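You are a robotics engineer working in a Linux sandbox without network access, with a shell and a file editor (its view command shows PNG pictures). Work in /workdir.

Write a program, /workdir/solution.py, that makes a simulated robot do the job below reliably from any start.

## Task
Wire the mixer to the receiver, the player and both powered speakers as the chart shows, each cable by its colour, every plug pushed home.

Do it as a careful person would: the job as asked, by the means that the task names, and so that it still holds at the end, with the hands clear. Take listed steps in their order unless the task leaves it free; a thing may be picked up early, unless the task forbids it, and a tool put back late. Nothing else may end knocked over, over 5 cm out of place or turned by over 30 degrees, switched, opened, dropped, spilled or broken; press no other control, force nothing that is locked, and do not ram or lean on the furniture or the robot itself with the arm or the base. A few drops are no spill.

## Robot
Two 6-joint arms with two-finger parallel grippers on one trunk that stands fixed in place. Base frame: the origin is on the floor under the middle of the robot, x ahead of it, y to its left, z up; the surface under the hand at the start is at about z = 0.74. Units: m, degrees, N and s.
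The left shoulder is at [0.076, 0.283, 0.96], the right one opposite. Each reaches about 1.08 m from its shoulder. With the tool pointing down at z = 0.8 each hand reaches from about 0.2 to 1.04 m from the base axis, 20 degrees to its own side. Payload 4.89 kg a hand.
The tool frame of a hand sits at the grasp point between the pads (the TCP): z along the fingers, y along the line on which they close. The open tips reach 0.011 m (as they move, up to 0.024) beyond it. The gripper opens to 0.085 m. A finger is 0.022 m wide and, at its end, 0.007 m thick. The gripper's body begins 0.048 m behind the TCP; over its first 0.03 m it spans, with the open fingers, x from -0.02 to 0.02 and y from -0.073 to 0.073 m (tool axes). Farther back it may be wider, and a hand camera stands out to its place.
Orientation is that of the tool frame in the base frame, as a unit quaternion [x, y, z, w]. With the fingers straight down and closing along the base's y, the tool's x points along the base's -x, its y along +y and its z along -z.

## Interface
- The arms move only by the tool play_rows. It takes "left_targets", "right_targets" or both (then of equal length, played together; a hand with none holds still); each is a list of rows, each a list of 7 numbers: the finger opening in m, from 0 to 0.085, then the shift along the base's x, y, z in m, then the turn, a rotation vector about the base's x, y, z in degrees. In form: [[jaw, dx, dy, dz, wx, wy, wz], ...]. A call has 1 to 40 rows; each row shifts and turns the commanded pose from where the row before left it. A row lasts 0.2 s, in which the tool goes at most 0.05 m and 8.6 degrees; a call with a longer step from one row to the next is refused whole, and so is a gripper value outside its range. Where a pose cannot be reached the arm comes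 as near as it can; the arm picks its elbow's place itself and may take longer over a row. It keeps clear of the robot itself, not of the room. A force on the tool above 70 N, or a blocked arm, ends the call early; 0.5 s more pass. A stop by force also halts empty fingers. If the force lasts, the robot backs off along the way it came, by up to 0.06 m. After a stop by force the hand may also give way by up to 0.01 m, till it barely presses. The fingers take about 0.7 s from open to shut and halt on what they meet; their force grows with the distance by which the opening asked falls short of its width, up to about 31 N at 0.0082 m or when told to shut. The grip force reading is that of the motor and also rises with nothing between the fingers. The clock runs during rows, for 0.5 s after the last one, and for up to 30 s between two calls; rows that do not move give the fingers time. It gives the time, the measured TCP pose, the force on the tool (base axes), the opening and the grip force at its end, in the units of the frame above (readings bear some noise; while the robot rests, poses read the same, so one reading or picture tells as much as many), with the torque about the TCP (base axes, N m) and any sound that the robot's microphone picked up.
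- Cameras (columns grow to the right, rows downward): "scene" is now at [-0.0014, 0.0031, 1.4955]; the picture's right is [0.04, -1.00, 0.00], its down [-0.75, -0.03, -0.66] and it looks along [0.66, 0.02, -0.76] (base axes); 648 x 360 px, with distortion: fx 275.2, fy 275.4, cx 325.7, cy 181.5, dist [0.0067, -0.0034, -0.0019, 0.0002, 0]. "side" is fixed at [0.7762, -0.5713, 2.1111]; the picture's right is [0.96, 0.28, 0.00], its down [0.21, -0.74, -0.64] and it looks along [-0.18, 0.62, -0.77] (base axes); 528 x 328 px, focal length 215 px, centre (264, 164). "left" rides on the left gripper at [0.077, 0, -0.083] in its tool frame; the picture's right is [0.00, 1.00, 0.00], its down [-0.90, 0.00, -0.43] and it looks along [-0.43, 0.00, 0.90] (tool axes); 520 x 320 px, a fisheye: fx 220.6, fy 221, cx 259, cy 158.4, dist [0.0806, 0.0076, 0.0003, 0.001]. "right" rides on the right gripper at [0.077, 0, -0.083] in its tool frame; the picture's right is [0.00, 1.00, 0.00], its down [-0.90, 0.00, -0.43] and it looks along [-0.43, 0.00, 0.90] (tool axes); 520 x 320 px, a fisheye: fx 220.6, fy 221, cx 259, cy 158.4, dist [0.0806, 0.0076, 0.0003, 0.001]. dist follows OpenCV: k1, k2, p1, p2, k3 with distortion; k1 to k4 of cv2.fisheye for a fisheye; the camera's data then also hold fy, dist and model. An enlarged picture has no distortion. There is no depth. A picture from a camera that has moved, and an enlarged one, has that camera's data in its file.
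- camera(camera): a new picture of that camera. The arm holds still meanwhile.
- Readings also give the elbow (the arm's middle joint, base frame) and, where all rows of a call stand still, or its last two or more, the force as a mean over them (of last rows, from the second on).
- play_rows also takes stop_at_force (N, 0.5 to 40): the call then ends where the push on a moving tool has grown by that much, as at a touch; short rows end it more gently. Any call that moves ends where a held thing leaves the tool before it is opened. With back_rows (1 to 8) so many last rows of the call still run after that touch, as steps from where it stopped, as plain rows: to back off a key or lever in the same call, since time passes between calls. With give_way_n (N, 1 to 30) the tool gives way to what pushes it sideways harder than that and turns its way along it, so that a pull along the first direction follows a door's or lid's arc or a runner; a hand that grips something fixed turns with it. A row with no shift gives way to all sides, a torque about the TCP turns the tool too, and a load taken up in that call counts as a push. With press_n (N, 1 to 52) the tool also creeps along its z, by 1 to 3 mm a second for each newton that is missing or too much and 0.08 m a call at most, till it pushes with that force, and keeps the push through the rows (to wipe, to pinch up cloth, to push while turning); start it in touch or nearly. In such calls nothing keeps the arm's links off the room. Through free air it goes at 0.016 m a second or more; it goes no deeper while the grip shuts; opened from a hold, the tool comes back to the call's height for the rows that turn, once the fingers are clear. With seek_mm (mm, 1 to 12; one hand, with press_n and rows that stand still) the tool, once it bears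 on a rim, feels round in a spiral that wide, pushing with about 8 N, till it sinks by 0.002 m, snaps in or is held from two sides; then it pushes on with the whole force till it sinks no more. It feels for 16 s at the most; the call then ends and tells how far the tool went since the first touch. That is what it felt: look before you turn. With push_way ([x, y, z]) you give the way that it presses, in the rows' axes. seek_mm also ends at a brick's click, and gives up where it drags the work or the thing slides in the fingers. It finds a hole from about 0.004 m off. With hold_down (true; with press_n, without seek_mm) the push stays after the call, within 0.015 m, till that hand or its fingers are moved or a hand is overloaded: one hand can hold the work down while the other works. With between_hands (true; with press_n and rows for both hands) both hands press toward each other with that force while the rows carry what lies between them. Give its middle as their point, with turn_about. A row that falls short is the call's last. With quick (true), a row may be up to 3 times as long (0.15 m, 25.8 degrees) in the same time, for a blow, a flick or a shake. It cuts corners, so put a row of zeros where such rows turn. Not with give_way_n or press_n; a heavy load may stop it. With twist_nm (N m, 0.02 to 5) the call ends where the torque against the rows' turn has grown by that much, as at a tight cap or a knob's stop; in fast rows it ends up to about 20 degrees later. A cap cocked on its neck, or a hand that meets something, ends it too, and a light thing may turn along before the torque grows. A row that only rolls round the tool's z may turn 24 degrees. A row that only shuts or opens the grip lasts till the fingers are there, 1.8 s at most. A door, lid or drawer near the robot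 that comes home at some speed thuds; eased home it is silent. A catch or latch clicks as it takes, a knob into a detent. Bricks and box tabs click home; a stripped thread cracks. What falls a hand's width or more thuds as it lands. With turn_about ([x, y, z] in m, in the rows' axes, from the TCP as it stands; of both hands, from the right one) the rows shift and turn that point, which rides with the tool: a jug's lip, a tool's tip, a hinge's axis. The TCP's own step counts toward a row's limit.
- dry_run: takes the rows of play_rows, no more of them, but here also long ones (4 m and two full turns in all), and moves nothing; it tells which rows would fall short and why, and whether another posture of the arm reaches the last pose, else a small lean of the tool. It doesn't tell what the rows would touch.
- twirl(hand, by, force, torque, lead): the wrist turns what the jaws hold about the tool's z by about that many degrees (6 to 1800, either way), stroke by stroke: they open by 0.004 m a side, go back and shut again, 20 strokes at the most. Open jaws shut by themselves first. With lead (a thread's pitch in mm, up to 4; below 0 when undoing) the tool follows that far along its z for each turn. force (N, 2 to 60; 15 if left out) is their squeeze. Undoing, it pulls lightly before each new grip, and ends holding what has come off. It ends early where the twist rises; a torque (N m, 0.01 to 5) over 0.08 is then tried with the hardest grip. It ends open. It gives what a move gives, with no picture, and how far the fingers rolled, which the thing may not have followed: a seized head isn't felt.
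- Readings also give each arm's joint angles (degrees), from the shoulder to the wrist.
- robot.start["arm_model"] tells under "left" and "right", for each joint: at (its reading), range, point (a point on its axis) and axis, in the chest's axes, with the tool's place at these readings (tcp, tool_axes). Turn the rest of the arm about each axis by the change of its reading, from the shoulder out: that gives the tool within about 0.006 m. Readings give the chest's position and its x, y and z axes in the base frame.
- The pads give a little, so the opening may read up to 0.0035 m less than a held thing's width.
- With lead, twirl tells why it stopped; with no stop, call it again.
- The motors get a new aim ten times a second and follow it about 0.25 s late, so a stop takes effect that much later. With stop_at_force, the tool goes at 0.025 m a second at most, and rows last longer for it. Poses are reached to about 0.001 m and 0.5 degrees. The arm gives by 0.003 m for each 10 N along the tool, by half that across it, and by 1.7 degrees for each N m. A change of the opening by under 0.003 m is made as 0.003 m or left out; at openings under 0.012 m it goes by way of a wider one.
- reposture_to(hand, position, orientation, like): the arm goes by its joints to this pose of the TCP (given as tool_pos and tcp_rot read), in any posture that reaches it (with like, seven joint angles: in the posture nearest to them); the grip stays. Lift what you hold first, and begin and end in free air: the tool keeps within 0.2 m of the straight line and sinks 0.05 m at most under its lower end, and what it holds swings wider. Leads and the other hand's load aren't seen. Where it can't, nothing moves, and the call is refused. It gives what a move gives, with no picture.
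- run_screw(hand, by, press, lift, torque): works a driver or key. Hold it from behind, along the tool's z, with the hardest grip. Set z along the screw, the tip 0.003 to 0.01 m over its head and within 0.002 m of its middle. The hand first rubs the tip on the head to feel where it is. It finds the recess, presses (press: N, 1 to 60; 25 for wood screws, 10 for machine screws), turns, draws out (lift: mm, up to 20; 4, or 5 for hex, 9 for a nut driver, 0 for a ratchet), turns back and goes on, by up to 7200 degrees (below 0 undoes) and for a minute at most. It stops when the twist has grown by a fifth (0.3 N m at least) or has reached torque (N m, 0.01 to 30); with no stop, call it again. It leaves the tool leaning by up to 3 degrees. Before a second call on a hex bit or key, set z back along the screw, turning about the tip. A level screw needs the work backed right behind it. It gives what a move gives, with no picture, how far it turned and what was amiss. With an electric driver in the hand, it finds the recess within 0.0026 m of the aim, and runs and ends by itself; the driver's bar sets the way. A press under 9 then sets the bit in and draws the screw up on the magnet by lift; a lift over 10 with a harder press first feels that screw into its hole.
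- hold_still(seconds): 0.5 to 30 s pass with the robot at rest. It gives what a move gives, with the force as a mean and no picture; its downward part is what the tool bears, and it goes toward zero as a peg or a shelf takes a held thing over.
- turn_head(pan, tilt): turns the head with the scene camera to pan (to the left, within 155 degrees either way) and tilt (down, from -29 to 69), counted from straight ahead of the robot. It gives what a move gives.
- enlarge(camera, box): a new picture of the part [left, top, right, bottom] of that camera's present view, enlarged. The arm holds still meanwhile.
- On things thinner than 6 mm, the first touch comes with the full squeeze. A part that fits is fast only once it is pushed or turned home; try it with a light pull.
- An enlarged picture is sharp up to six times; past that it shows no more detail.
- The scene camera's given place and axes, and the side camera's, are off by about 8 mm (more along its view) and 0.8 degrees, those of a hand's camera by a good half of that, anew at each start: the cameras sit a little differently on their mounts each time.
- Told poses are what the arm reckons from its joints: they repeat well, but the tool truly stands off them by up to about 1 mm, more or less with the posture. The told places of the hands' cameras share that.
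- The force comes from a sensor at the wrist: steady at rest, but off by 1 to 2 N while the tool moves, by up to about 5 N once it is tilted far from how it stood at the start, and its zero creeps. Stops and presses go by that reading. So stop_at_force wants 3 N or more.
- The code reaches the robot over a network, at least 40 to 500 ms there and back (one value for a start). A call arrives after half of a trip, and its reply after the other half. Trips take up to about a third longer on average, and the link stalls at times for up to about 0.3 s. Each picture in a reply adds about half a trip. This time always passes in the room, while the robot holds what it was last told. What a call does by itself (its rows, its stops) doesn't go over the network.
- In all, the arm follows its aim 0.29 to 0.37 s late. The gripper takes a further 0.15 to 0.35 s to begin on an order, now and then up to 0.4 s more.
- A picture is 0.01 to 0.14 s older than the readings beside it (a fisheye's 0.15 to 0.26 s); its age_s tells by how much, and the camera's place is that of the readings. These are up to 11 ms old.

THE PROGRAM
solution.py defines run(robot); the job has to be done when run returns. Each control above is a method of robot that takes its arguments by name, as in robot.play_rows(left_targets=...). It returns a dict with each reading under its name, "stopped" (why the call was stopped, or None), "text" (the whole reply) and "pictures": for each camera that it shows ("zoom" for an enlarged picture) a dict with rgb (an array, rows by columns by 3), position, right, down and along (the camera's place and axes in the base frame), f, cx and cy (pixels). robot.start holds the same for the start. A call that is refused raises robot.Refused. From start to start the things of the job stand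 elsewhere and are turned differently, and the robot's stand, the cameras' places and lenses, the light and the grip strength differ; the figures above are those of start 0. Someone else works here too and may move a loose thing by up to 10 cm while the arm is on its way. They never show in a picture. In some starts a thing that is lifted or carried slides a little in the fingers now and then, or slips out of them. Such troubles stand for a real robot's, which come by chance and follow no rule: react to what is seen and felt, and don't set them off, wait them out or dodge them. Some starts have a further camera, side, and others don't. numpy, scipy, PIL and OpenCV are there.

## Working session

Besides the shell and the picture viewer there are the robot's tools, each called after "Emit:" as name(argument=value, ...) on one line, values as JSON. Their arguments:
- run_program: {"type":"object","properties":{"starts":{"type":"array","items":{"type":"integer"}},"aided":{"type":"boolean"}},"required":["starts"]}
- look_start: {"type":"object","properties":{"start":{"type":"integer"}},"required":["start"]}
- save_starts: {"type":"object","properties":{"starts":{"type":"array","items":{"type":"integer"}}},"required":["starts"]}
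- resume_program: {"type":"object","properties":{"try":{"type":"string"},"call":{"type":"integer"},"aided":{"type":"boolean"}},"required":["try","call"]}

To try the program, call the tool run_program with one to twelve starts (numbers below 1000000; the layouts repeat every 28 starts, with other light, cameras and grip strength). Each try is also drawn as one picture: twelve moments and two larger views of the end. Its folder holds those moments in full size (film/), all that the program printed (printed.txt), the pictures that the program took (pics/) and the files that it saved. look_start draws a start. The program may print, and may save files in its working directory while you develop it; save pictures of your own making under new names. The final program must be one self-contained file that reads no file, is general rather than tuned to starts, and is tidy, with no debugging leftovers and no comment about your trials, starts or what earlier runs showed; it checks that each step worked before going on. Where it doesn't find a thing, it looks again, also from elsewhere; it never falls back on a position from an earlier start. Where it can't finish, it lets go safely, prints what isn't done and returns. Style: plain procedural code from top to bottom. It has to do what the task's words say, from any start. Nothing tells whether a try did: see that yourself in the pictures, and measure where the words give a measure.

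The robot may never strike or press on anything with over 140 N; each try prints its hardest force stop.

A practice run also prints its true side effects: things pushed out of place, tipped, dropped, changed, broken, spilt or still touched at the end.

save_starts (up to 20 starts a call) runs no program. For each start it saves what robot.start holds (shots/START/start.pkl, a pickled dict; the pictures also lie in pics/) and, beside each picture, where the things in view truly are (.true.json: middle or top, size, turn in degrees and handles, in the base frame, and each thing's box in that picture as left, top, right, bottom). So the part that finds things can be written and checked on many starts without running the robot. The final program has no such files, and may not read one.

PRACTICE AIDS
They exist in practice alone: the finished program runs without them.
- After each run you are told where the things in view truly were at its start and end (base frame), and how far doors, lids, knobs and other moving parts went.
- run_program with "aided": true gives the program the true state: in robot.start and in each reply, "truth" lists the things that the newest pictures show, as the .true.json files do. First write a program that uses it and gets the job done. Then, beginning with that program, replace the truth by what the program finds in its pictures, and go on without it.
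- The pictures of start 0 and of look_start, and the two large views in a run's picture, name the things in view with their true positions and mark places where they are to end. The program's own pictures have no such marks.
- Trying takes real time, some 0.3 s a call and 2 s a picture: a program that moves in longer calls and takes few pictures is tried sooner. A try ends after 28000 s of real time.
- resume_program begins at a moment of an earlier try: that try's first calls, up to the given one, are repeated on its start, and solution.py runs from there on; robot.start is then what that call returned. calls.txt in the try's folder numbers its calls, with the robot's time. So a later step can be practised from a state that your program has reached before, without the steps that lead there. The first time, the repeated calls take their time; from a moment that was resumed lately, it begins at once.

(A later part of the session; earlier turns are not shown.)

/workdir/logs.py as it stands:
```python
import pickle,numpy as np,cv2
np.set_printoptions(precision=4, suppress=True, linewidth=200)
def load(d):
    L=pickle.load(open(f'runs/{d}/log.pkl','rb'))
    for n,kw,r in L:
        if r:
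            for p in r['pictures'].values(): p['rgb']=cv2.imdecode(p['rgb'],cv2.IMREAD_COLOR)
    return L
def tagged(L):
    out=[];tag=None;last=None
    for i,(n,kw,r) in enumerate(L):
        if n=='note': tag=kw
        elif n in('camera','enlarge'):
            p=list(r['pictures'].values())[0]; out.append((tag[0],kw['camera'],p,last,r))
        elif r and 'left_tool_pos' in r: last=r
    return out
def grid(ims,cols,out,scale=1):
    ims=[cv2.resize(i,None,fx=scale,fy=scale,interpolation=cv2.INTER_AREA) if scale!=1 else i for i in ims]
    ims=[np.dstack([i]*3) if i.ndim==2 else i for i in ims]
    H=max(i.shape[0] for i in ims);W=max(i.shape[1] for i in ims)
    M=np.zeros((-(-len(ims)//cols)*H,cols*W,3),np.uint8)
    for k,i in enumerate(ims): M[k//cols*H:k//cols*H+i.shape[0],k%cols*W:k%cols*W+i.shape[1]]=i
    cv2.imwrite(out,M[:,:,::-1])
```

```bash
cd /workdir && cat src/d_plugs.py
```

```text
# ---------------------------------------------------------------- seeing cables and plugs

PLAIN, COLOURED, BLACK = range(3)


def outline(sides, arcs):
    """Edge points of a plug: distance from the tip, radius, angle round the axis from the
    viewer's side, the outward normal along the axis and across it, and what lies inside the edge."""
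    rows = []
    for front, back, front_radius, back_radius, sort in sides:
        normal = unit([back_radius - front_radius, back - front])
        count = round((back - front) / 3)
        for share in (np.arange(count) + 0.5) / count:
            rows += [(front + share * (back - front), front_radius + share * (back_radius - front_radius),
                      angle, *normal, sort) for angle in (-90, 90)]
    for place, radius, forward, sort, count in arcs:
        rows += [(place, radius, angle, forward, 0, sort) for angle in np.linspace(-55, 55, count)]
    return np.array(rows) * [0.001, 0.001, np.pi / 180, 1, 1, 1]


# Distances run from the tip: to the middle of the coloured body, and as far as the socket takes it.
XLR = {"length": 0.052, "middle": 0.028, "depth": 0.015, "radius": 0.0095,
       "spine": np.arange(23, 66, 3) / 1000,
       "shape": np.array([(4, 8.5), (9, 8.5), (14, 9), (19, 9.5), (24, 9.5), (29, 9.5), (34, 9.5), (39, 8),
                          (44, 6), (49, 5.5)]) / 1000,
       "outline": outline([(0, 17, 8.5, 8.5, PLAIN), (18.5, 21.3, 9.5, 9.5, COLOURED), (22.3, 36, 8.9, 8.5, COLOURED),
                           (36, 42, 8.5, 5.3, COLOURED), (42, 52.5, 5.3, 4.6, COLOURED)],
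                          [(0, 8.5, 1, PLAIN, 5), (14.9, 8.4, 1, BLACK, 5), (16.9, 8.4, -1, BLACK, 5),
                           (17, 8.5, 1, COLOURED, 5)])}
JACK = {"length": 0.07, "middle": 0.045, "depth": 0.029, "radius": 0.007,
        "spine": np.array([36, 39, 42, 45, 48, 51, 54, 76, 79]) / 1000,
        "shape": np.array([(3, 3.2), (9, 3.2), (15, 3.2), (21, 3.2), (27, 3.2), (34, 7), (39, 7), (45, 7), (51, 7),
                           (56, 7), (65, 4.5)]) / 1000,
        "outline": outline([(3, 27, 3.2, 3.2, PLAIN), (30, 59, 6.9, 6.8, COLOURED), (62, 70, 4.1, 3.3, BLACK)],
                           [(1, 2, 1, PLAIN, 2), (30, 6.9, 1, COLOURED, 6), (60, 6.3, -1, COLOURED, 6)])}
KIND = {colour: JACK if colour == "purple" else XLR for colour in WIRING}
CABLE_RADIUS = 0.0025
SURE = 0.36


def plug_middle(plug):
    return plug["tip"] - KIND[plug["colour"]]["middle"] * plug["axis"]


def plug_tail(plug):
    return plug["tip"] - KIND[plug["colour"]]["length"] * plug["axis"]


def plug_balls(plugs):
    balls = [np.zeros((0, 4))]
    for plug in plugs:
        back, radius = KIND[plug["colour"]]["shape"].T
        balls.append(as_balls(plug["tip"] - back[:, None] * plug["axis"], radius))
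    return np.concatenate(balls)


def ramp(value, low, high):
    return np.clip((value - low) / (high - low), 0, 1)


def colour_maps(world, view):
    """For each cable colour, and for grey, how well each pixel fits it, from 0 to 1."""
    if "maps" not in view:
        rgb = cv2.GaussianBlur(view["rgb"], (0, 0), 0.7) * world["gains"][view["hand"]]
        most, least = rgb.max(-1), rgb.min(-1)
        red, green, blue = np.moveaxis(rgb, -1, 0) / (most + 10)
        tint = (most - least) / (most + 10)
        width = int(0.03 * view["scale"]) | 1
        ground = cv2.morphologyEx(least, cv2.MORPH_OPEN, np.ones((width, width), np.uint8))
        view["shade"] = np.log(rgb[..., ::2] + 20)
        view["maps"] = {
            "purple": ramp(np.minimum(red, blue) - green, 0.04, 0.16),
            "green": ramp(green - np.maximum(red, blue), 0.05, 0.25),
            "yellow": ramp(green - blue, 0.3, 0.44) * ramp(np.abs(red - green - 0.12), 0.22, 0.14),
            "orange": ramp(red - green, 0.28, 0.39) * ramp(green - blue, 0.1, 0.18),
            "white": (ramp(tint, 0.31, 0.2) * ramp(red - blue, -0.06, -0.01)
                      * ramp(least / np.percentile(most, 97), 0.27, 0.46) * ramp(ground / (least + 1), 0.95, 0.78)),
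            "grey": np.maximum(ramp(tint, 0.29, 0.15), ramp(blue - red, 0, 0.05) * ramp(blue - red, 0.45, 0.35))}
    return view["maps"]


def long_pieces(points, pitch):
    """Those of the points that hang together over more than a plug's length."""
    if not len(points):
        return points
    cells = np.round((points - points.min(0)) / pitch).astype(int)
    filled = np.zeros(cells.max(0) + 1, bool)
    filled[tuple(cells.T)] = True
    pieces = ndimage.label(filled, np.ones((3, 3, 3)))[0]
    spans = np.array([[part.stop - part.start for part in box] for box in ndimage.find_objects(pieces)])
    return points[(np.linalg.norm(spans, axis=1) * pitch > 0.06)[pieces[tuple(cells.T)] - 1]]


def trace_cables(world, views, middle, reach, pitch=0.0035):
    """For each colour the points about middle that have it in all pictures that show them."""
    table = table_height(world)
    steps = np.arange(-reach, reach, pitch)
    heights = np.arange(table + CABLE_RADIUS, min(table + 0.3, middle[2] + reach), pitch)
    points = np.stack(np.meshgrid(middle[0] + steps, heights, middle[1] + steps, indexing="ij"), -1)
    points = points[..., [0, 2, 1]].reshape(-1, len(steps), 3)
    labels = []
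    for view in views:
        maps = np.array([colour_maps(world, view)[colour] for colour in WIRING])
        label = np.where(maps.max(0) > 0.5, maps.argmax(0) + 1, 0).astype(np.uint8)
        label = np.where(label, label, cv2.dilate(label, np.ones((int(0.003 * view["scale"]) | 1,) * 2)))
        pixels = np.clip(project(world, view, points), -9, 9999).astype(np.float32)
        labels.append(cv2.remap(label, pixels, None, cv2.INTER_NEAREST))
    likely = np.count_nonzero(labels, axis=0) >= 2
    points, labels = points[likely], np.array(labels)[:, likely]
    seen = np.array([in_sight(world, view, points) for view in views])
    possible = ~np.any(seen & (labels == 0), 0) & (gap_to_solids(world, as_balls(points, 0.001)) > 0)
    cables = {colour: points[possible & (np.sum(seen & (labels == k + 1), 0) >= 2)] for k, colour in enumerate(WIRING)}
    white = as_balls(cables["white"], 0.006)
    on_print = (gap_to_solids(world, white) < 0) & (white[:, 2] > table + 0.02)
    on_control = gap_to_balls(white, fixed_balls(world)) < 0
    cables["white"] = long_pieces(cables["white"][~on_print & ~on_control], pitch)
    return cables


def centre_line(world, views, colour, cable, plugs):
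    """As few of a traced cable's points as account for what the pictures show of it beside its plugs."""
    if not len(cable):
        return cable
    merit = 0.4 * (cable[:, 2] < table_height(world) + 0.004)
    pixels, fresh, needed, kept = [], [], -1, []
    for view in views:
        eye, seen = camera_pose(world, view)[:3, 3], in_sight(world, view, cable)
        pixels.append(project(world, view, cable) / view["scale"])
        blurred = cv2.GaussianBlur(colour_maps(world, view)[colour], (0, 0), 0.002 * view["scale"])
        merit = merit + seen * ndimage.map_coordinates(blurred, view["scale"] * pixels[-1].T[::-1], order=1)
        needed = needed + seen
        for ball in plug_balls(plugs):
            seen = seen & (np.linalg.norm(np.cross(ball[:3] - eye, unit(cable - eye)), axis=1) > ball[3] + 0.003)
        fresh.append(seen)
    pixels, fresh = np.array(pixels), np.array(fresh)
    while np.any(fresh.sum(0) >= needed):
        kept.append(np.argmax(np.where(fresh.sum(0) >= needed, merit, -1)))
        fresh &= np.linalg.norm(pixels - pixels[:, kept[-1], None], axis=-1) > 0.006
    return cable[kept]


def lead_of(world, plug):
    """The points of a plug's cable in their order from its tail on, as far as they can be followed."""
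    points, path, way = world["cables"].get(plug["colour"], NOTHING), [plug_tail(plug)], -plug["axis"]
    while len(points):
        distance, bend = np.linalg.norm(points - path[-1], axis=1), angle_between(points - path[-1], way)
        cost = np.where((distance > 0.005) & (bend < 85), (distance + 0.005) * (1 + (bend / 45) ** 2), 1)
        if cost.min() > 0.09:
            break
        path.append(points[np.argmin(cost)])
        way = unit(0.012 * way + path[-1] - path[-2])
        points = points[distance > 0.005]


def edge_points(world, view, colour, tips, axes):
    """The outlines of plugs as this camera sees them: points and their outward directions."""
    back, radius, angle, forward, outward, _ = KIND[colour]["outline"].T[:, :, None]
    sight = unit(camera_pose(world, view)[:3, 3] - tips + KIND[colour]["middle"] * axes)
    near = across(sight, axes)
    slant = np.maximum(np.sum(near * sight, 1), 0.4)[:, None, None]
    radial = np.cos(angle) * near[:, None] + np.sin(angle) * np.cross(axes, near)[:, None]
    return (tips[:, None] - back * axes[:, None] + radius * radial, forward * axes[:, None] / slant + outward * radial)


def edge_fit(world, view, colour, tips, axes, gap):
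    """How well each outline point of each plug lies on an edge of the right sort, within gap."""
    maps, sort = colour_maps(world, view), KIND[colour]["outline"][:, 5]
    if view.get("layers for") != colour:
        view["layers for"], view["layers"] = colour, np.dstack([maps[colour], maps["grey"], view["shade"]])
    points, normals = edge_points(world, view, colour, tips, axes)
    gap = max(gap, 1.2 / view["scale"])
    inner, outer = (sample(view["layers"], project(world, view, points + by * normals))
                    for by in (-np.where(sort == BLACK, min(gap, 0.001), gap)[:, None], gap))
    change = outer[..., 2:] - inner[..., 2:]
    size = np.abs(change).sum(-1)
    contrast = size / (size + 0.4)
    plain = contrast * (0.4 + 0.6 * inner[..., 1]) - (colour != "white") * inner[..., 0]
    coloured = inner[..., 0] * (0.7 + 0.4 * contrast) - 0.6 * outer[..., 0]
    if view["close"]:
        coloured = plain if colour == "white" else (coloured + contrast) / 2
    return np.choose(sort.astype(int), [plain, coloured, change.sum(-1) / (size + 0.4)])


def outline_shown(world, view, plug):
    return in_sight(world, view, edge_points(world, view, plug["colour"], plug["tip"][None], plug["axis"][None])[0][0])


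def likeness(world, views, plug):
    """How well the pictures show this plug: its outline, and its colour all along its body and lead."""
    colour, kind = plug["colour"], KIND[plug["colour"]]
    spine = plug["tip"] - kind["spine"][:, None] * plug["axis"]
    score, count, filled = 0, 8, [[1.0]]
    for view in views:
        slant = np.linalg.norm(np.cross(unit(camera_pose(world, view)[:3, 3] - plug["tip"]), plug["axis"]))
        weight, gap = outline_shown(world, view, plug) * ramp(slant, 0.2, 0.7), 0.0005 if view["close"] else 0.0014
        score += edge_fit(world, view, colour, plug["tip"][None], plug["axis"][None], gap)[0] @ weight
        count += weight.sum()
        if not view["close"]:
            fill = sample(colour_maps(world, view)[colour], project(world, view, spine[None]))[0]
            filled.append(fill[in_sight(world, view, spine)])
    return score / count * np.concatenate(filled).mean()


def fit_plug(world, views, plug, shift, tilt, cost=None):
    """The plug near the given one (within about shift in m and tilt in degrees) that fits the pictures best."""
    colour, middle, axis = plug["colour"], plug_middle(plug), plug["axis"]
    reach, chance = KIND[colour]["middle"], np.random.default_rng(0)
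    weights = [outline_shown(world, view, plug) for view in views]
    spread = np.diag([shift] * 3 + [np.radians(tilt)] * 3) ** 2
    for gap in np.geomspace(min(shift, 0.003), 0.0003, 12):
        trials = np.r_[middle, axis] + chance.normal(size=(240, 6)) @ np.linalg.cholesky(spread + 1e-12 * np.eye(6)).T
        trials[:, 3:] = unit(trials[:, 3:])
        tips = trials[:, :3] + reach * trials[:, 3:]
        score = sum(edge_fit(world, view, colour, tips, trials[:, 3:], gap) @ weight
                    for view, weight in zip(views, weights))
        if cost:
            score = score - cost(tips, trials[:, 3:])
        best = trials[np.argsort(score)[-24:]]
        spread = 0.25 * spread + 0.75 * np.cov(best.T)
        middle, axis = best[:, :3].mean(0), unit(best[:, 3:].mean(0))
    plug = {**plug, "tip": middle + reach * axis, "axis": axis}
    return {**plug, "quality": likeness(world, views, plug)}


def match_plug(world, view, plug, normal, shift, tilt):
    """Slides and turns a plug in the plane with this normal until it fits one close picture best."""
    colour, pivot = plug["colour"], KIND[plug["colour"]]["depth"] + 0.005
    along, chance = across(plug["axis"], normal), np.random.default_rng(0)
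    weight, span = outline_shown(world, view, plug), np.array([shift, shift, np.radians(tilt)])

    def place(moves):
        axes = Rotation.from_rotvec(moves[:, 2:] * normal).apply(plug["axis"])
        return plug["tip"] + pivot * (axes - plug["axis"]) + moves[:, :2] @ [along, np.cross(normal, along)], axes

    moves = chance.normal(size=(4000, 3)) * span
    for gap in (0.0011, 0.0007, 0.0005, 0.0004, 0.0003, 0.0002):
        score = edge_fit(world, view, colour, *place(moves), gap) @ weight - 0.4 * np.linalg.norm(moves / span, axis=1)
        best = moves[np.argsort(score)[-50:]]
        moves = np.repeat(best, 16, 0) + chance.normal(size=(800, 3)) * gap * [0.6, 0.6, 30]
    tips, axes = place(np.median(best, 0)[None])
    plug = {**plug, "tip": tips[0], "axis": axes[0]}
    return {**plug, "quality": likeness(world, [view], plug)}


def find_plugs(world, views, colour, cable):
    """The plugs of one colour along a traced cable, the surest first."""
    if not len(cable):
        return []
    kind, thickness = KIND[colour], []
    for view in views:
        mask = (cv2.GaussianBlur(colour_maps(world, view)[colour], (0, 0), 0.001 * view["scale"]) > 0.4)
        depth = cv2.distanceTransform(mask.astype(np.uint8), cv2.DIST_L2, 5)
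        pixels = ndimage.map_coordinates(depth, project(world, view, cable).T[::-1], order=1)
        thickness.append(pixels * carry(np.linalg.inv(camera_pose(world, view)), cable)[:, 2] / view["focal"][0])
    bulk = np.minimum(thickness, 0.01).sum(0) * (np.sort(thickness, 0)[-2] > 0.0042)
    bulk *= gap_to_solids(world, as_balls(cable, 0.004)) > 0
    axes, found = unit(np.random.default_rng(0).normal(size=(1200, 3))), []
    while bulk.max() > 0 and len(found) < 10:
        middle = cable[np.argmax(bulk)]
        bulk[np.linalg.norm(cable - middle, axis=1) < 0.014] = 0
        tips = middle + (kind["middle"] + np.resize([-0.005, 0, 0.005], len(axes)))[:, None] * axes
        best = np.argmax(sum(edge_fit(world, view, colour, tips, axes, 0.0035).sum(1) for view in views))
        guesses = [{"colour": colour, "tip": tips[best], "axis": axes[best]},
                   {"colour": colour, "tip": tips[best] - 2 * kind["middle"] * axes[best], "axis": -axes[best]}]
        plug = max((fit_plug(world, views, guess, 0.003, 9) for guess in guesses), key=lambda plug: plug["quality"])
        if plug["quality"] > 0.5:
            bulk[gap_to_balls(as_balls(cable, 0.003), plug_balls([plug])) < 0] = 0
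        found.append(plug)
    plugs = []
    for plug in sorted(found, key=lambda plug: -plug["quality"]):
        balls = plug_balls([plug])
        if (plug["quality"] > SURE and gap_to_solids(world, balls).min() > -0.005
                and gap_to_balls(balls, np.concatenate([plug_balls(plugs), fixed_balls(world)])).min() > -0.007):
            plugs.append(plug)
    return plugs


def read_gender(world, view, plug):
    """Tells an XLR plug's gender from its face: black inside for male, grey for female; else None."""
    known, sight = plug["tip"], camera_pose(world, view)[:3, 3] - plug["tip"]
    plug = fit_plug(world, [view], plug, 0.001, 1.5, lambda tips, axes: ((tips - known) @ unit(sight) / 0.0005) ** 2)
    near = across(sight, plug["axis"])
    face = plane_grid(plug["tip"], near, np.cross(near, plug["axis"]), 0.009, 0.0005)
    radius = np.linalg.norm(face - plug["tip"], axis=-1)
    if (plug["quality"] < 0.25 or angle_between(sight, plug["axis"]) > 64
            or not in_sight(world, view, face[radius < 0.008]).all()):
        return None
    shade = sample(view["rgb"], project(world, view, face)).mean(-1)
    inside = (radius < 0.005) & ((face - plug["tip"]) @ near > -0.001)
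    share = np.percentile(shade[inside], 40) / np.percentile(shade[(radius > 0.0065) & (radius < 0.009)], 75)
    R.say('gender share', round(share, 3))  # dev
    return "male" if share < 0.13 else "female" if 0.2 < share < 0.75 else None
```

```bash
cd /workdir && python3 tr.py 012/20 012/0 012/1 012/11 012/16 012/2
```

```text
== 012_start20 1744s All ten plugs are home. s s 
43 GO purple LINE3 L 3.3 46 [-.138 .171 -.042] [.1 -1. .] snap s 
63 DRAG purple LINEOUT L 12.3 60 [-.101 .138 -.043] [-1. .1 -.1] pick: not held .0075 s REACH@76 s 
81 DRAG purple LINEOUT L 11.8 60 [-.102 .139 -.036] [-1. .1 .] laid [-.115 .269 -.038] [-.76 .64 .03] True s 
96 GO purple LINEOUT L 5.7 56 [-.064 .177 -.047] [-.9 .4 -.2] snap s f:f 
119 GO green OUTB L 8.2 66 [.073 .097 -.04] [-.4 -.9 .] snap s 
141 ASIDE green MIC2 L 13.8 114 [.107 .079 -.041] [-1. -.1 -.1] touch@148 touch@150 laid [-.071 .258 -.038] [-.77 .64 -.] True s 
162 GO green MIC2 L 3.3 56 [-.054 .246 -.04] [-.5 .9 .] snap s f:f 
184 GO yellow MIC1 L 5.0 46 [.079 .202 -.04] [. -1. .] h.51/.29:1° snap s 
204 GO yellow OUTA L 4.3 56 [.003 .193 -.048] [-. -. -1.] nr bring failed 2.5 True snap s f:m 
226 GO white OUTL R 5.0 56 [-.073 -.187 -.04] [. 1. .] pushed 22 [.1 5.9 13.5] snap s 
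253 GO white leftINPUT L 4.2 46 [-.043 -.216 -.041] [-.7 -.7 -.1] snap s f:m 
276 GO orange OUTR R 4.0 46 [.083 -.183 -.04] [-. 1. .] snap s 
297 GO orange rightINPUT L 3.6 46 [.145 -.179 -.04] [.9 .4 .] snap
== 012_start0 1819s Not done: orange cable to OUT R, orange cable to right INPUT s 
35 ASIDE white R 6.3 66 [.078 -.104 -.04] [-.2 1. .] laid [-.101 -.223 -.038] [-.77 .64 -.01] True s 
51 DRAG white R 14.4 -90 [.119 -.096 -.04] [-.2 1. .] laid [.016 -.212 -.037] [.18 .98 .] True s s 
72 GO purple LINE3 L 3.1 46 [-.065 .182 -.042] [-.1 -1. .] snap s 
92 GO purple LINEOUT L 2.2 46 [-.041 .171 -.047] [-.6 .6 -.6] pushed 22 [-7.8 -.2 -.3] snap s f:f 
115 ASIDE green OUTB L 9.6 114 [.15 .146 -.04] [-.5 -.9 .] laid [-.103 .222 -.037] [-.77 -.64 -.01] True s f:f 
134 GO green OUTB L 5.1 56 [-.105 .233 -.04] [-1. -.1 .] nr bring failed 2.5 True snap s NO PLAN s 
160 DRAG green MIC2 L 21.3 60 [.32 .169 -.035] [1. .2 .1] touch@167 laid [.12 .257 -.021] [.76 .64 .11] True s 
176 ASIDE green MIC2 L 10.3 114 [.023 .237 -.024] [-.9 .4 .1] laid [-.072 .258 -.032] [-.77 .64 -.01] True s 
192 GO green MIC2 L 3.7 56 [-.048 .24 -.04] [-.9 .3 .] snap s f:m 
214 GO yellow MIC1 L 5.2 46 [.083 .174 -.04] [-.1 -1. .] snap s 
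234 GO yellow OUTA L 2.5 56 [.026 .171 -.049] [. . -1.] snap s f:N REACH@257 f:f 
259 GO white OUTL R 5.3 46 [-.09 -.229 -.04] [-.7 .7 .] h.48/.29:1° snap s 
281 GO white leftINPUT R 11.7 56 [-.02 -.181 -.04] [-.9 .4 .] chk.26 pick: not there s 
291 ASIDE white leftINPUT R 11.9 114 [-.027 -.195 -.04] [-.8 -.6 .] chk.35 laid [-.103 .258 -.037] [-.77 .64 .] True s 
308 GO white leftINPUT L 3.4 36 [-.086 .24 -.04] [-.3 .8 -.6] pushed 22 [-3.1 .1 .5] snap
== 012_start1 1895s Not done: orange cable to OUT R, orange cable to right INPUT s 
35 ASIDE orange R 7.3 66 [.103 -.1 -.04] [.6 .8 .] laid [.122 -.221 -.038] [.77 .64 .] True s s 
58 GO purple LINE3 L 3.3 46 [-.105 .167 -.042] [.3 -1. .] snap s 
78 GO purple LINEOUT L 4.2 46 [-.063 .154 -.048] [-.9 .3 -.4] touch@81 pick: not reached s 
90 GO purple LINEOUT L 4.8 66 [-.061 .156 -.047] [-.9 .3 -.4] touch@93 snap s f:f 
114 ASIDE green OUTB L 9.6 90 [.132 .114 -.04] [-.5 -.9 .] laid [-.057 .212 -.038] [-.18 -.98 -.01] True s f:f 
132 GO green OUTB L 6.5 56 [-.064 .195 -.041] [-.9 -.5 -.1] nr bring failed 2.9 True pushed 22 [-6. -. -2.6] snap s s 
160 GO green MIC2 L 4.5 36 [.195 .1 -.047] [-. .2 -1.] touch@163 pick: not reached s s s 
184 DRAG green MIC2 L 19.4 90 [.131 .018 .138] [.9 -.5 .1] touch@191 laid [.151 .13 -.01] [.76 -.64 .13] True touch@193 s s 
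209 GO green MIC2 L 4.8 46 [.227 .114 -.039] [.8 .5 -.4] snap s f:m 
231 GO yellow MIC1 L 6.9 46 [.081 .185 -.04] [.3 -1. .] snap s s s s 
269 DRAG yellow OUTA L 15.8 -120 [.067 .209 .238] [.2 .8 .6] touch@273 laid [.096 .22 -.005] [.78 .28 .56] True s 
284 GO yellow OUTA L 4.6 56 [.097 .174 -.041] [.4 .9 -.1] h.44/.41:7° snap s f:N f:f 
310 GO white OUTL R 4.7 56 [-.091 -.182 -.04] [.2 1. .] pushed 22 [-6.6 1.3 11.] h.4/.48:16° snap s 
337 GO white leftINPUT L 4.2 46 [-.024 -.206 -.041] [1. -.2 -.1] chk.35 h.38/.39:8° snap REACH@351 REACH@359 review MIC 1 .41 2.1
== 012_start11 1806s Not done: orange cable to OUT R, orange cable to right INPUT s s 
41 GO purple LINE3 L 2.0 46 [-.135 .179 -.039] [-.6 -.8 -.] snap s 
61 GO purple LINEOUT L 7.6 56 [-.116 .152 -.045] [-1. .2 -.2] snap s f:N f:N 
84 ASIDE green OUTB+MIC2 L 8.1 -90 [.186 .101 -.037] [. -1. .1] chk.33 pick: not there s f:N f:N 
97 ASIDE green OUTB+MIC2 L 13.0 -90 [.186 .1 -.038] [. -1. .1] laid [.044 .212 -.037] [.18 -.98 .01] True s f:f 
115 GO green OUTB L 6.9 66 [.001 .193 -.04] [-.8 -.6 .] snap s s 
142 DRAG green MIC2 L 14.5 60 [.244 .104 -.04] [.9 .3 -.1] touch@144 laid [.054 .264 -.039] [.5 .86 -.09] True s 
158 GO green MIC2 L 4.8 46 [.095 .18 -.04] [.7 .6 -.3] snap s f:f 
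181 DRAG yellow OUTA L 9.8 60 [.083 .081 -.04] [.1 -1. .] touch@183 laid [.114 .186 -.039] [.5 -.87 -.] True s f:m 
199 GO yellow OUTA L 7.2 46 [.092 .156 -.04] [.2 -1. .] touch@210 snap s 
220 ASIDE yellow MIC1 L 7.3 114 [.095 .112 -.039] [.1 .9 -.3] laid [.054 .264 -.034] [.5 .86 -.] True s 
236 GO yellow MIC1 L 2.5 46 [.044 .266 -.039] [.1 1. -.1] h.52/.26:25° pushed 22 [-7.4 -4.5 4.8] rocked [-7. -3.9 1.] h.29/.3:19° LEFT-TOOL@254 pushed 26 [3.2 -3.9 -26.4] laid [.003 .096 -.041] [-.09 .05 -.99] False review MIC 1 .01 12.7 s 
270 ASIDE yellow MIC1 L 10.3 114 [.015 .181 -.035] [-.5 .8 -.1] touch@273 laid [.065 .267 -.033] [-.18 .98 .] True s 
287 GO yellow MIC1 L 3.6 56 [.062 .247 -.04] [-.3 1. .] snap s f:f 
310 GO white OUTL R 6.8 56 [-.001 -.194 -.04] [-. 1. .] h.43/.25:1° snap s 
330 GO white leftINPUT L 4.5 46 [.075 -.2 -.04] [1. .3 .] snap
== 012_start16 1820s Not done: orange cable to OUT R, orange cable to right INPUT s s 
43 GO purple LINE3 L 3.1 46 [-.128 .187 -.042] [-.4 -.9 .] snap s 
64 GO purple LINEOUT L 6.3 46 [-.121 .147 -.036] [-.9 -.5 .1] h.46/.45:6° push: no room [.008] [-.004] snap s f:f 
91 ASIDE green OUTB L 13.3 90 [.16 .118 -.04] [-.4 -.9 .] touch@92 laid [.085 .215 -.038] [.5 -.87 .] True s f:f 
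113 GO green OUTB L 9.6 66 [.048 .181 -.04] [-.6 -.8 .] snap s 
134 DRAG green MIC2 L 11.6 60 [.192 .126 -.04] [.7 .7 .] touch@136 laid [.115 .264 -.038] [.5 .87 -.] True s 
150 GO green MIC2 L 3.0 46 [.089 .255 -.041] [-.1 1. -.1] snap s f:f 
173 ASIDE yellow OUTA L 9.1 -134 [.056 .162 -.04] [-.4 .9 .] touch@176 pick: not held .0 s f:f 
189 DRAG yellow OUTA L 9.1 90 [.061 .155 -.04] [-.4 .9 .] laid [.006 .298 -.037] [-.17 .99 -.] True thud s f:f 
206 GO yellow OUTA L 4.3 56 [.038 .231 -.04] [-.4 .9 .] snap s 
227 ASIDE yellow MIC1 L 6.7 114 [.049 .162 -.04] [-.2 1. .] laid [-.003 .265 -.037] [-.5 .87 -.] True s 
243 GO yellow MIC1 L 5.5 66 [.015 .202 -.04] [-.3 .9 .] snap s s f:m 
272 GO white OUTL R 3.6 46 [-.061 -.165 -.04] [.5 .9 .] snap s 
293 ASIDE white leftINPUT L 11.4 90 [-.046 -.192 -.04] [-.9 -.4 .] laid [-.1 .259 -.038] [-.76 .64 .] True s 
309 GO white leftINPUT L 5.1 46 [-.088 .261 -.041] [-.6 .8 -.1] h.47:0° snap touch@322 touch@326 touch@328 touch@330 touch@332
== 012_start2 1735s Not done: white cable to left INPUT, orange cable to OUT R, orange cable to right INPUT s s 
41 GO purple LINE3 L 3.0 56 [-.136 .182 -.035] [-.6 -.8 .1] snap s s 
68 GO purple LINEOUT L 5.5 56 [-.048 .155 -.041] [-.8 .4 -.5] chk.31 pick: not there s s s 
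90 DRAG purple LINEOUT L 14.2 -120 [-.002 .095 .181] [.6 -.2 .8] pick: not held .0 s s s s 
121 DRAG purple LINEOUT L 12.5 60 [.073 -.014 .015] [.6 -.7 -.4] pick: not held .0 s s s 
145 DRAG purple LINEOUT L 8.6 60 [-.01 .161 -.068] [-.3 .4 -.9] touch@148 laid [-.013 .279 -.049] [-.26 .44 -.86] True s 
162 GO purple LINEOUT L 3.4 46 [.01 .276 -.046] [-.2 .9 -.3] snap s f:N f:f 
186 GO green OUTB R 5.8 66 [.109 .086 -.04] [.2 -1. .] snap s 
208 GO green MIC2 L 9.2 46 [.199 .091 -.038] [.7 -.7 .1] pushed 22 [6.1 -3.5 12.7] pushed 26 [1.3 4. 18.] snap s f:m 
244 GO yellow OUTA L 3.1 66 [.093 .16 -.043] [.7 .4 -.6] snap s 
266 GO yellow MIC1 L 5.2 56 [.054 .191 -.04] [1. .1 .] h.56/.33:12° pushed 22 [-.6 4.1 12.7] h.44/.47:18° snap s f:m 
295 GO white OUTL L 5.6 46 [-.1 -.158 -.04] [.5 .9 .] snap
```

```bash
cd /workdir && python3 tr.py 012/15 012/6 012/4 012/13 012/17 012/18; grep -h REAL runs/012_start*/printed.txt | head -3; head -c 900 runs/012_start20/calls.txt
```

```text
== 012_start15 1896s Not done: white cable to left INPUT, orange cable to OUT R, orange cable to right INPUT s 
35 DRAG white R 9.3 60 [.119 -.056 -.04] [-.1 1. .] laid [.114 -.215 -.037] [.5 .87 .] True s s 
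56 GO purple LINE3 L 8.0 46 [-.054 .191 -.042] [-. -1. .] snap s 
78 ASIDE purple LINEOUT L 8.7 114 [-.026 .177 -.044] [-.8 .6 -.1] chk.35 pick: not held .0064 s 
91 GO purple LINEOUT L 11.2 66 [-.022 .179 -.049] [-.8 .6 -.2] touch@94 pick: not reached s 
103 ASIDE purple LINEOUT R 9.6 -134 [-.025 .179 -.045] [-.8 .6 -.1] laid [-.084 .269 -.04] [-.76 .65 -.] True nr nr nr nr nr nr nr nr nr nr nr nr s 
119 GO purple LINEOUT L 4.6 66 [-.047 .215 -.045] [-.7 .7 -.1] pushed 22 [-9.3 -.1 -1.6] snap s f:m 
143 GO green OUTB R 6.1 66 [.037 .146 -.04] [. -1. .] snap s 
164 GO green MIC2 L 11.0 56 [.023 .174 -.037] [1. . .1] REACH@173 h.53/.44:5° snap s f:N f:m 
191 GO yellow MIC1 L 6.5 46 [.14 .058 -.04] [.1 -1. .] snap s 
211 GO yellow OUTA R 6.4 66 [.085 .052 -.042] [.4 -.9 -.1] snap s f:m 
234 GO white OUTL R 5.4 56 [.083 -.156 -.04] [.3 .9 .] pushed 22 [-.2 -6.3 12.3] snap s 
262 GO white leftINPUT L 6.9 46 [.138 -.226 -.034] [1. . .1] thud LEFT-TOOL@269 bring failed 1.8 False bring failed 6.2 False bring failed 8.2 False laid [.119 .213 .076] [.99 .02 -.17] False s 
279 GO white leftINPUT L 5.2 46 [.178 .196 -.043] [.7 .7 -.1] pushed 22 [-13.3 -1.5 -.3] h.35/.46:15° push: no room [-.069] [-.069] bring failed inf True bring failed inf True bring failed inf True laid [-.036 .294 -.038] [.5 .87 .] True s 
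307 GO white leftINPUT L 9.8 56 [-.066 .297 -.04] [-.7 .8 .] push: no room [.005] [-.006] bring failed inf True bring failed inf True bring failed inf True laid [.115 .186 -.037] [.5 -.87 -.] True thud review left INPUT .01 .4
== 012_start6 1804s Not done: yellow cable to OUT A, orange cable to OUT R, orange cable to right INPUT s 
35 ASIDE white R 11.1 66 [.087 -.097 -.04] [-.3 1. .] laid [-.102 -.222 -.038] [-.77 .64 -.] True s 
51 DRAG white R 11.6 60 [.127 -.084 -.04] [-.2 1. .] laid [.014 -.212 -.037] [.17 .99 .01] True s s 
72 GO purple LINE3 L 4.0 56 [-.059 .175 -.042] [-.1 -1. .] snap s 
92 GO purple LINEOUT L 8.3 56 [-.068 .253 -.038] [-.8 .6 .1] thud snap s f:N f:N 
117 GO green OUTB+MIC2 L 8.0 46 [.154 .122 -.04] [.3 -.9 .] h.42:0° f:f h.42:0° pushed 22 [-3.5 -1.3 -.6] snap s 
146 GO green MIC2 L 3.0 56 [.193 .122 -.047] [-.1 .3 -.9] snap s f:m 
169 DRAG yellow OUTA L 7.4 60 [.097 .206 -.04] [.8 -.6 .] laid [-.006 .216 -.038] [.5 -.87 -.01] True s f:m 
186 ASIDE yellow MIC1 L 7.6 -134 [.013 .227 -.035] [.7 -.7 .1] laid [-.005 .306 -.036] [.5 -.87 .] True s f:f 
204 GO yellow MIC1 L 6.4 46 [.001 .308 -.036] [.7 -.7 .1] h.44/.25:1° snap s s s 
236 DRAG yellow OUTA L 13.7 60 [-.214 .122 -.085] [-.7 -.1 -.7] touch@238 laid [-.108 .21 -.044] [-.67 . -.74] True s s s 
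264 DRAG yellow OUTA L 16.7 60 [-.216 .149 -.083] [-.7 -.1 -.7] laid [-.107 .21 -.045] [-.71 -. -.7] True s s s s 
297 DRAG yellow OUTA L 17.7 60 [-.215 .165 -.083] [-.7 . -.7] touch@299 laid [-.107 .21 -.045] [-.71 . -.71] True s s s 
325 DRAG yellow OUTA L 19.8 60 [-.213 .169 -.086] [-.7 . -.8] touch@327 laid [-.107 .21 -.045] [-.65 . -.76] True s f:m 
343 GO white OUTL R 5.7 56 [-.104 -.224 -.04] [-.8 .6 .] chk.37 snap s 
363 GO white leftINPUT L 8.2 56 [.032 -.202 -.04] [.8 .6 .] snap
== 012_start4 1837s Not done: purple cable to LINE OUT, white cable to left INPUT, orange cable to OUT R, orange cable to right INPUT s 
37 DRAG orange R 11.1 60 [.139 -.057 -.038] [.5 .9 .1] laid [.114 -.216 -.033] [.5 .86 .07] True s 
53 DRAG orange R 15.2 60 [.094 -.052 -.038] [.4 .9 .1] laid [.06 -.252 -.033] [.76 .64 .07] True s s 
77 GO purple LINE3 L 3.4 46 [-.063 .188 -.042] [.5 -.9 .] snap s 
97 DRAG purple LINEOUT L 17.1 60 [.047 .109 -.051] [-. .9 -.3] pick: not held .0 s s s NO PLAN s s s NO PLAN s s 
151 DRAG purple LINEOUT L 17.0 60 [.054 .111 -.039] [.1 1. -.] touch@153 pick: not reached s s s NO PLAN s s 
186 DRAG purple LINEOUT L 13.1 60 [.057 .14 -.045] [.1 1. -.1] pick: not held .0 s f:N f:f 
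202 ASIDE green OUTB L 7.6 -90 [.139 .116 -.04] [. -1. .] laid [-.055 .213 -.037] [-.17 -.99 -.01] True s f:f 
220 GO green OUTB L 7.2 66 [-.065 .218 -.04] [-.8 -.7 .] snap s 
241 DRAG green MIC2 L 11.9 60 [.208 .118 -.04] [1. .3 .] laid [.145 .234 -.038] [.5 .87 -.] True s 
256 GO green MIC2 L 4.5 66 [.135 .234 -.041] [.5 .9 -.1] h.54/.24:3° snap s f:m 
278 GO yellow MIC1 L 5.2 56 [.068 .164 -.04] [-.3 -1. .] snap s 
298 ASIDE yellow OUTA L 7.2 114 [.004 .181 -.04] [-.9 .3 .] laid [-.106 .25 -.037] [-.94 .34 -.] True s 
314 GO yellow OUTA L 4.5 56 [-.104 .25 -.04] [-1. .3 -.1] nr bring failed 2.3 True snap s f:f 
336 GO white OUTL R 8.0 56 [-.027 -.161 -.04] [.5 .9 .] touch@339 pick: not reached s f:f 
350 GO white OUTL R 5.7 36 [-.028 -.161 -.04] [.5 .9 .] snap s 
371 GO white leftINPUT L 11.4 66 [-.009 -.198 -.041] [-.4 .9 -.1] chk.18 pick: not there
== 012_start13 1847s Not done: white cable to OUT L, white cable to left INPUT, orange cable to OUT R, orange cable to right INPUT s s 
43 GO purple LINE3 L 3.1 46 [-.08 .178 -.042] [-. -1. .] snap s 
63 DRAG purple LINEOUT L 11.7 90 [-.061 .14 -.047] [-1. .1 -.3] touch@65 pick: not reached s s 
80 GO purple LINEOUT L 10.2 66 [-.061 .141 -.046] [-1. .1 -.3] touch@83 pick: not reached s s 
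98 DRAG purple LINEOUT L 11.0 60 [-.062 .14 -.044] [-1. .1 -.2] touch@100 pick: not reached s 
109 DRAG purple LINEOUT L 11.3 90 [-.06 .141 -.049] [-.9 .1 -.3] laid [-.086 .268 -.043] [-.73 .61 -.3] True s 
124 GO purple LINEOUT L 5.2 66 [-.048 .193 -.046] [-.8 .6 -.1] snap s f:N f:N 
145 DRAG green OUTB+MIC2 L 18.9 60 [.218 .098 -.038] [.1 -1. .1] laid [-.103 .222 -.033] [-.76 -.64 .07] True s f:N f:f 
163 ASIDE green OUTB L 8.8 -114 [.125 .19 -.036] [.6 -.8 .1] touch@167 laid [-.046 .212 -.038] [.17 -.99 .] True s f:f 
183 GO green MIC2 L 6.5 46 [.151 .21 -.036] [.9 -.4 .1] h.45/.25:1° pushed 22 [-2. 1.7 9.7] snap s 
204 GO green OUTB L 5.1 56 [-.064 .207 -.04] [-.9 .4 .] pushed 22 [-15. -.2 14.3] h.46/.37:8° push: no room [.004] [-.001] pushed 26 [-15.9 1.8 2.7] touch@231 pushed 30 [-18.4 2.4 2.8] laid [-.037 .294 -.037] [.5 .87 -.] True s 
244 GO green OUTB L 3.9 56 [-.049 .294 -.04] [.1 1. .] snap s f:m 
266 GO yellow MIC1 L 6.3 56 [.075 .206 -.04] [.2 -1. .] snap s s s 
298 GO yellow OUTA L 3.8 56 [.026 .182 -.049] [-. -. -1.] touch@308 pushed 22 [-15.6 9.8 15.7] h.46/.42:15° push: no room [.004] [-.011] bring failed inf True bring failed inf True bring failed inf True laid [.023 .325 -.029] [.5 .87 -.] True s 
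324 GO yellow OUTA L 4.1 56 [-.003 .283 -.04] [-. 1. .] nr bring failed 1.4 True snap s f:m 
346 GO white OUTL R 4.8 46 [-.093 -.185 -.04] [-.1 1. .] pushed 22 [7.5 -1.8 9.3] rocked [8.9 -1.3 4.8] h.35/.36:30° push: no room [-.005] [-.022] bring failed inf True bring failed inf True bring failed inf True touch@364 touch@366 touch@368 touch@370 touch@372 touch@374 touch@376 touch@378 touch@380 touch@382 laid [-.013 -.044 .002] [-.48 .09 -.87] True touch@384 touch@387 touch@390 touch@395 review OUT L .05 10.3
== 012_start17 1777s Not done: white cable to OUT L, white cable to left INPUT, orange cable to OUT R, orange cable to right INPUT s 
35 ASIDE white R 7.4 66 [.086 -.1 -.04] [-.2 1. .] laid [-.1 -.223 -.038] [-.77 .64 .] True s 
52 ASIDE white R 9.7 66 [.124 -.105 -.04] [. 1. .] laid [.016 -.212 -.037] [.17 .98 .] True s s 
75 GO purple LINE3 L 3.9 46 [-.027 .184 -.042] [.5 -.9 .] snap s NO PLAN s s NO PLAN s s NO PLAN s s 
131 DRAG purple LINEOUT L 12.8 60 [-.102 .132 -.043] [-1. . -.1] touch@133 laid [-.123 .255 -.041] [-.94 .34 -.11] True s 
147 GO purple LINEOUT L 4.1 56 [-.099 .211 -.043] [-.9 .5 -.1] snap s f:f 
171 GO green MIC2 L 9.1 66 [.13 .075 -.04] [-.2 -1. .] snap s s s 
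203 DRAG green OUTB L 15.1 60 [.049 .079 -.087] [-.2 . -1.] pick: not held .0096 s s s 
227 DRAG green OUTB L 12.3 60 [.057 .077 -.048] [-. -. -1.] laid [-.137 .249 -.048] [-.07 .02 -1.] True s 
242 GO green OUTB L 6.6 66 [-.1 .279 -.04] [-.8 .6 .] h.33/.45:5° snap s f:f 
265 GO yellow MIC1 L 5.2 46 [.081 .158 -.04] [. -1. .] snap s s s 
297 DRAG yellow OUTA L 15.6 60 [.016 .134 -.087] [-.1 -.1 -1.] pick: not held .0096 s 
308 GO yellow OUTA L 3.0 46 [.025 .141 -.048] [. -.1 -1.] touch@318 pushed 22 [-15.2 1.3 13.6] touch@324 pushed 26 [-14.3 10. 17.1] h.57/.47:6° push: no room [.004] [-.015] bring failed inf True bring failed inf True bring failed inf True laid [.09 .288 -.029] [.76 .65 -.] True s 
340 GO yellow OUTA L 4.3 56 [.059 .286 -.04] [-.2 1. .] pushed 22 [-2.5 .9 1.3] snap
== 012_start18 1741s Not done: white cable to OUT L, white cable to left INPUT, orange cable to OUT R, orange cable to right INPUT s s 
43 GO purple LINE3 L 3.5 46 [-.023 .206 -.042] [.1 -1. .] snap s 
63 GO purple LINEOUT L 5.9 66 [-.082 .167 -.042] [-.9 .3 -.1] snap s f:f 
86 ASIDE green OUTB L 8.9 90 [.142 .132 -.04] [-.4 -.9 .] laid [-.054 .213 -.037] [-.17 -.99 -.] True s f:f 
105 GO green OUTB L 5.6 56 [-.062 .219 -.04] [-.9 -.5 .] nr bring failed 2.7 True pushed 22 [-2.8 2.7 2.6] snap s 
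128 ASIDE green MIC2 L 17.3 -90 [.185 .125 -.04] [.6 .8 .] laid [.114 .264 -.038] [.5 .87 -.01] True s 
144 DRAG green MIC2 L 13.7 90 [.132 .15 -.04] [.1 1. .] touch@146 laid [.115 .264 -.037] [.5 .87 -.] True s 
160 GO green MIC2 L 6.7 66 [.107 .197 -.037] [-. 1. .1] snap s f:N f:m 
185 GO yellow MIC1 L 5.0 46 [.058 .195 -.04] [-.1 -1. .] snap s 
206 GO yellow OUTA L 5.5 56 [-.007 .2 -.04] [-.9 .4 .] touch@216 pushed 22 [-16. 5.3 9.] touch@222 pushed 26 [-16.1 6. 6.3] touch@228 pushed 30 [-17.1 9.1 8.8] laid [.024 .294 -.038] [.5 .87 -.] True s 
242 GO yellow OUTA L 4.4 56 [-.013 .287 -.04] [-.6 .8 .] touch@253 pushed 22 [-16.5 4.3 3.7] touch@259 pushed 26 [-18. 7.7 5.6] touch@265 pushed 30 [-16.7 8.4 9.2] laid [.115 .295 -.037] [.5 .87 -.] True s 
279 GO yellow OUTA L 3.9 56 [.101 .296 -.04] [. 1. .] touch@290 pushed 22 [-17. 4.9 4.6] touch@296 pushed 26 [-15.8 8.3 4.] touch@302 pushed 30 [-15.9 10.4 6.4] laid [-.005 .294 -.037] [.5 .87 -.] True s 
316 GO yellow OUTA L 5.0 66 [-.02 .296 -.04] [-. 1. .] snap review MIC 1 .62 2.4
REAL {'play_rows': (234, 3559), 'enlarge': (104, 312)} 4026 cpu 139
REAL {'play_rows': (247, 3528), 'enlarge': (120, 341)} 4119 cpu 217
REAL {'play_rows': (246, 3147), 'enlarge': (112, 339)} 3656 cpu 143
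1 1.7 s play_rows
2 3.4 s play_rows
3 3.5 s enlarge
4 6.5 s play_rows
5 6.6 s enlarge
6 9.0 s play_rows
7 9.0 s enlarge
8 11.4 s play_rows
9 11.5 s enlarge
10 14.5 s play_rows
11 14.5 s enlarge
12 15.7 s play_rows
13 18.3 s play_rows
14 20.8 s play_rows
15 20.9 s enlarge
16 24.7 s play_rows
17 24.7 s enlarge
18 29.1 s play_rows
19 32.9 s play_rows
20 32.9 s enlarge
21 35.3 s play_rows
22 35.4 s enlarge
23 39.4 s play_rows
24 39.4 s enlarge
25 42.4 s play_rows
26 42.5 s enlarge
27 45.7 s play_rows
28 45.7 s enlarge
29 49.8 s play_rows
30 49.8 s enlarge
31 55.6 s play_rows
32 60.4 s play_rows
33 60.5 s enlarge
34 64.9 s play_rows
35 65.0 s enlarge
36 67.6 s play_rows
37 67.7 s enlarge
38 77.0 s play_rows
39 77.1 s enlarge
40 80.2 s play_rows
41 80.2 s enlarge
42 84.7 s play_rows
43 84.7 s enlarge
44 97.9 s play_rows
45 98.0 s enlarge
46 101.4 s play_rows
47 103.2 s play_rows
48 105.2 s pla
```

```bash
cd /workdir && cat dl.py t15.py t16.py t23.py sv.py && cat > tb.py <<'EOF'
import sys,pickle,numpy as np,collections,glob
tot=collections.Counter(); cnt=collections.Counter(); n=0
for d in glob.glob('runs/%s_start*'%sys.argv[1]):
    L=[e for e in pickle.load(open(d+'/log.pkl','rb')) if e[0]!='dump']; n+=1
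    t=0; prev=L[0][2]
    for i,(name,kw,r) in enumerate(L[1:],1):
        if 'time_s' not in r: continue
        dt=r['time_s']-t; t=r['time_s']
        if name!='play_rows': k=name
        else:
            h='left' if 'left_targets' in kw else 'right'; rows=np.array(kw[h+'_targets'])
            nxt=[e[0] for e in L[i+1:i+2]]
            k='seek' if 'seek_mm' in kw else 'press' if 'press_n' in kw else 'jaw' if not rows[:,1:].any() else ('guard%d'%kw['stop_at_force'] if 'stop_at_force' in kw else 'free')+('-held' if rows[0,0]==0 else '-open' if rows[0,0]>0.08 else '-narrow')
        tot[k]+=dt; cnt[k]+=1
for k,v in tot.most_common(): print(k,round(v/n),round(cnt[k]/n,1))
EOF
python3 tb.py 012
```

```text
import glob,pickle,sys,time
exec(compile(''.join(open(f).read() for f in sorted(glob.glob('src/*.py'))),'solution.py','exec'))
exec(open('draw.py').read())
from logs import grid
def unslim(x):
    if isinstance(x,dict) and 'seated' in x: x={'denied':[],'shifts':[],'pushed':{},'stuck':{},**x}
    if isinstance(x,dict):
        if 'rgb' in x:
            return {'close':x.get('scale',0)>2700,**x,'rgb':cv2.imdecode(x['rgb'],cv2.IMREAD_COLOR).astype(np.float32)}
        return {k:unslim(v) for k,v in x.items()}
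    if isinstance(x,(list,tuple)): return type(x)(unslim(v) for v in x)
    return x
def rawlog(d): return pickle.load(open((d if d.startswith('runs') else f'runs/{d}')+'/log.pkl','rb'))
def dumps(d,tag=None,call=None):
    for n,kw,r in rawlog(d):
        if n=='dump' and tag in(None,kw['tag']) and call in (None,kw['call']): yield unslim(kw)
class _R:
    quiet=False
    def say(s,*a):
        s.last=a
        if not s.quiet: print(*a)
    def dump(s,*a,**k): pass
    def plan(s,world,p):
        if not np.isfinite(p['cost']): return print('NO PLAN')
        q=p['plug']; print('GO' if p['seat'] else 'ASIDE' if p['width']>0.006 else 'DRAG',q['colour'],'+'.join(p.get('sockets',[])).replace(' ',''),p['hand'][0].upper(),round(p['cost'],1),int(p['lean']),rig(world,q['tip']),q['axis'].round(1),p['pose'][:3,2].round(2),round(p['jaw'],3))
R=_R()
def rig(world,p): return (p-world['devices']['mixer'][:3,3]).round(3)
def world9(s):
    D=list(dumps(f'009_start{s}','survey')); w=D[-1]['world']; w['plugs']={}; w['cables']={}
    for d in D:
        C=trace_cables(w,d['views'],d['mid'],0.24)
        for c in C:
            F=[{**settled(w,p),'views':d['views']} for p in find_plugs(w,d['views'],c,C[c])]
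            w['cables'][c]=np.concatenate([w['cables'].get(c,C[c][:0]),centre_line(w,d['views'],c,C[c],F)])
            w['plugs'][c]=w['plugs'].get(c,[])+F
    return w,D
exec(open('dl.py').read())
def show(run_,a,b):
    n=0
    for name,kw,r in rawlog(run_):
        if name in('dump','start'): continue
        n+=1
        if a<=n<=b and name=='play_rows':
            h='left' if 'left_targets' in kw else 'right'; rows=np.array(kw[h+'_targets'])
            print(n,h,len(rows),rows[0,0].round(3),(rows[:,1:4].sum(0)*1000).round(1),rows[:,4:].sum(0).round(1),r[h+'_tool_pos'],r[h+'_ft_force'],r[h+'_width'],r[h+'_joint angles'],(r['stopped'] or '')[:330])
if __name__=='__main__':
  for a in sys.argv[1:]:
    p=a.split(':'); print(a); show('%s_start%s'%tuple(p[0].split('/')),int(p[1]),int(p[2]))
exec(open('dl.py').read())
def state(run_,call):
    n=0; w=None
    for name,kw,r in rawlog(run_):
        if name=='dump': w=kw['world']; continue
        if name=='start': continue
        n+=1
        if name=='play_rows': last=r
        if n==call: w=unslim(w); w['reading']=last; return w
if __name__=='__main__':
  for run_,call,h in (('010_start4',61,'left'),('010_start4',62,'left'),('010_start4',85,'left'),('010_start3',197,'left'),('010_start3',198,'left'),('010_start4',217,'left'),('010_start5',322,'right')):
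    w=state(run_,call); B=standing_arm(w,h); g=gap_to_solids(w,B); f=gap_to_balls(B,fixed_balls(w)); o=gap_to_balls(B,standing_arm(w,OTHER[h])); n=len(B)-21
    k=n+np.argmin(g[n:]); j=24+np.argmin(g[24:n])
    print(run_,call,'link',k-n,g[k].round(3),rig(w,B[k,:3]),'hand',g[j].round(3),rig(w,B[j,:3]),'fing',g[:24].min().round(3),'fixed',f.min().round(3),'other',o.min().round(3),tool_pose(w,h)[:3,2].round(2))
# replan on stored surveys
exec(open('dl.py').read()); R.quiet=True; np.set_printoptions(precision=3,suppress=True)
def resurvey(d):
    global look
    w=d['world']; V=list(d['views']); w['cables']={}; w['plugs']={}; w['tried']=[]
    look=lambda *a,**k: V.pop(0) if V else None
    survey_cables(w,d['mid']); return w
if __name__=='__main__':
  for a in sys.argv[1:]:
    r,call,c=a.split(':'); run_='%s_start%s'%tuple(r.split('/'))
    d=unslim([kw for n,kw,_ in rawlog(run_) if n=='dump' and kw['tag']=='survey' and kw['call']<=int(call)][-1]); w=resurvey(d)
    P=w['plugs'][c] or unseen_plug(w,c); t=time.process_time(); print(a,d['call'],[(round(p.get('quality',0),2),len(lead_of(w,p))) for p in P],end=' ')
    if not P: print(); continue
    plan=choose_plan(w,P); print('direct',R.last[1],'cpu %.1f'%(time.process_time()-t),end=' '); R.plan(w,plan)
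    if np.isfinite(plan['cost']) and not plan['seat']:
        h=as_held(plan,plan['pose']); poses,costs=rest_poses(w,plan['hand'],plan['pose'],h,resting_places(w,plan['plug'],plan['sockets'][0])); q=outer_plug(poses[np.argmin(costs)],h)
        print('     grip',rig(w,carry(plan['pose'],[0,0,.02])),'->',rig(w,q['tip']),q['axis'].round(1),costs.min().round(1))
# usage: sv.py out cols size  run:call[:tag[:views[:map]]] ...
exec(open('dl.py').read())
out,cols,size=sys.argv[1],int(sys.argv[2]),int(sys.argv[3]); ims=[]; L={}
for a in sys.argv[4:]:
    p=a.split(':')+['']*3; run_='%s_start%s'%tuple(p[0].split('/')); call=int(p[1]); tag=p[2] or None
    if run_ not in L: L[run_]=[kw for n,kw,r in rawlog(run_) if n=='dump']
    c=[kw for kw in L[run_] if tag in(None,kw['tag']) and kw['call']>=call]
    d=unslim(c[0]); w=d['world']
    for k,v in enumerate(d['views']):
        if p[3] and str(k) not in p[3]: continue
        plugs=d.get('plugs') or [q for P in w['plugs'].values() for q in P]
        im=draw(w,v,plugs if p[4]!='raw' else [],w['cables'] if p[4]=='c' else None,p[4] if p[4] in WIRING else None)
        s=size/max(im.shape[:2]); im=cv2.resize(im,None,fx=s,fy=s,interpolation=cv2.INTER_AREA)
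        cv2.putText(im,'%s:%d'%(p[0],d['call']),(3,13),0,0.45,(255,255,0),1); ims.append(im)
grid(ims,cols,'v/'+out+'.png')
guard10-open 874 64.6
guard10-narrow 423 41.6
guard10-held 208 36.4
free-open 97 25.5
jaw 79 39.7
seek 75 9.3
guard6-narrow 50 13.6
free-narrow 28 4.5
guard6-held 8 4.7
press 4 0.8
free-held 3 2.0
guard20-held 3 1.0
guard20-narrow 1 0.4
guard20-open 0 0.1
guard5-held 0 0.1
```

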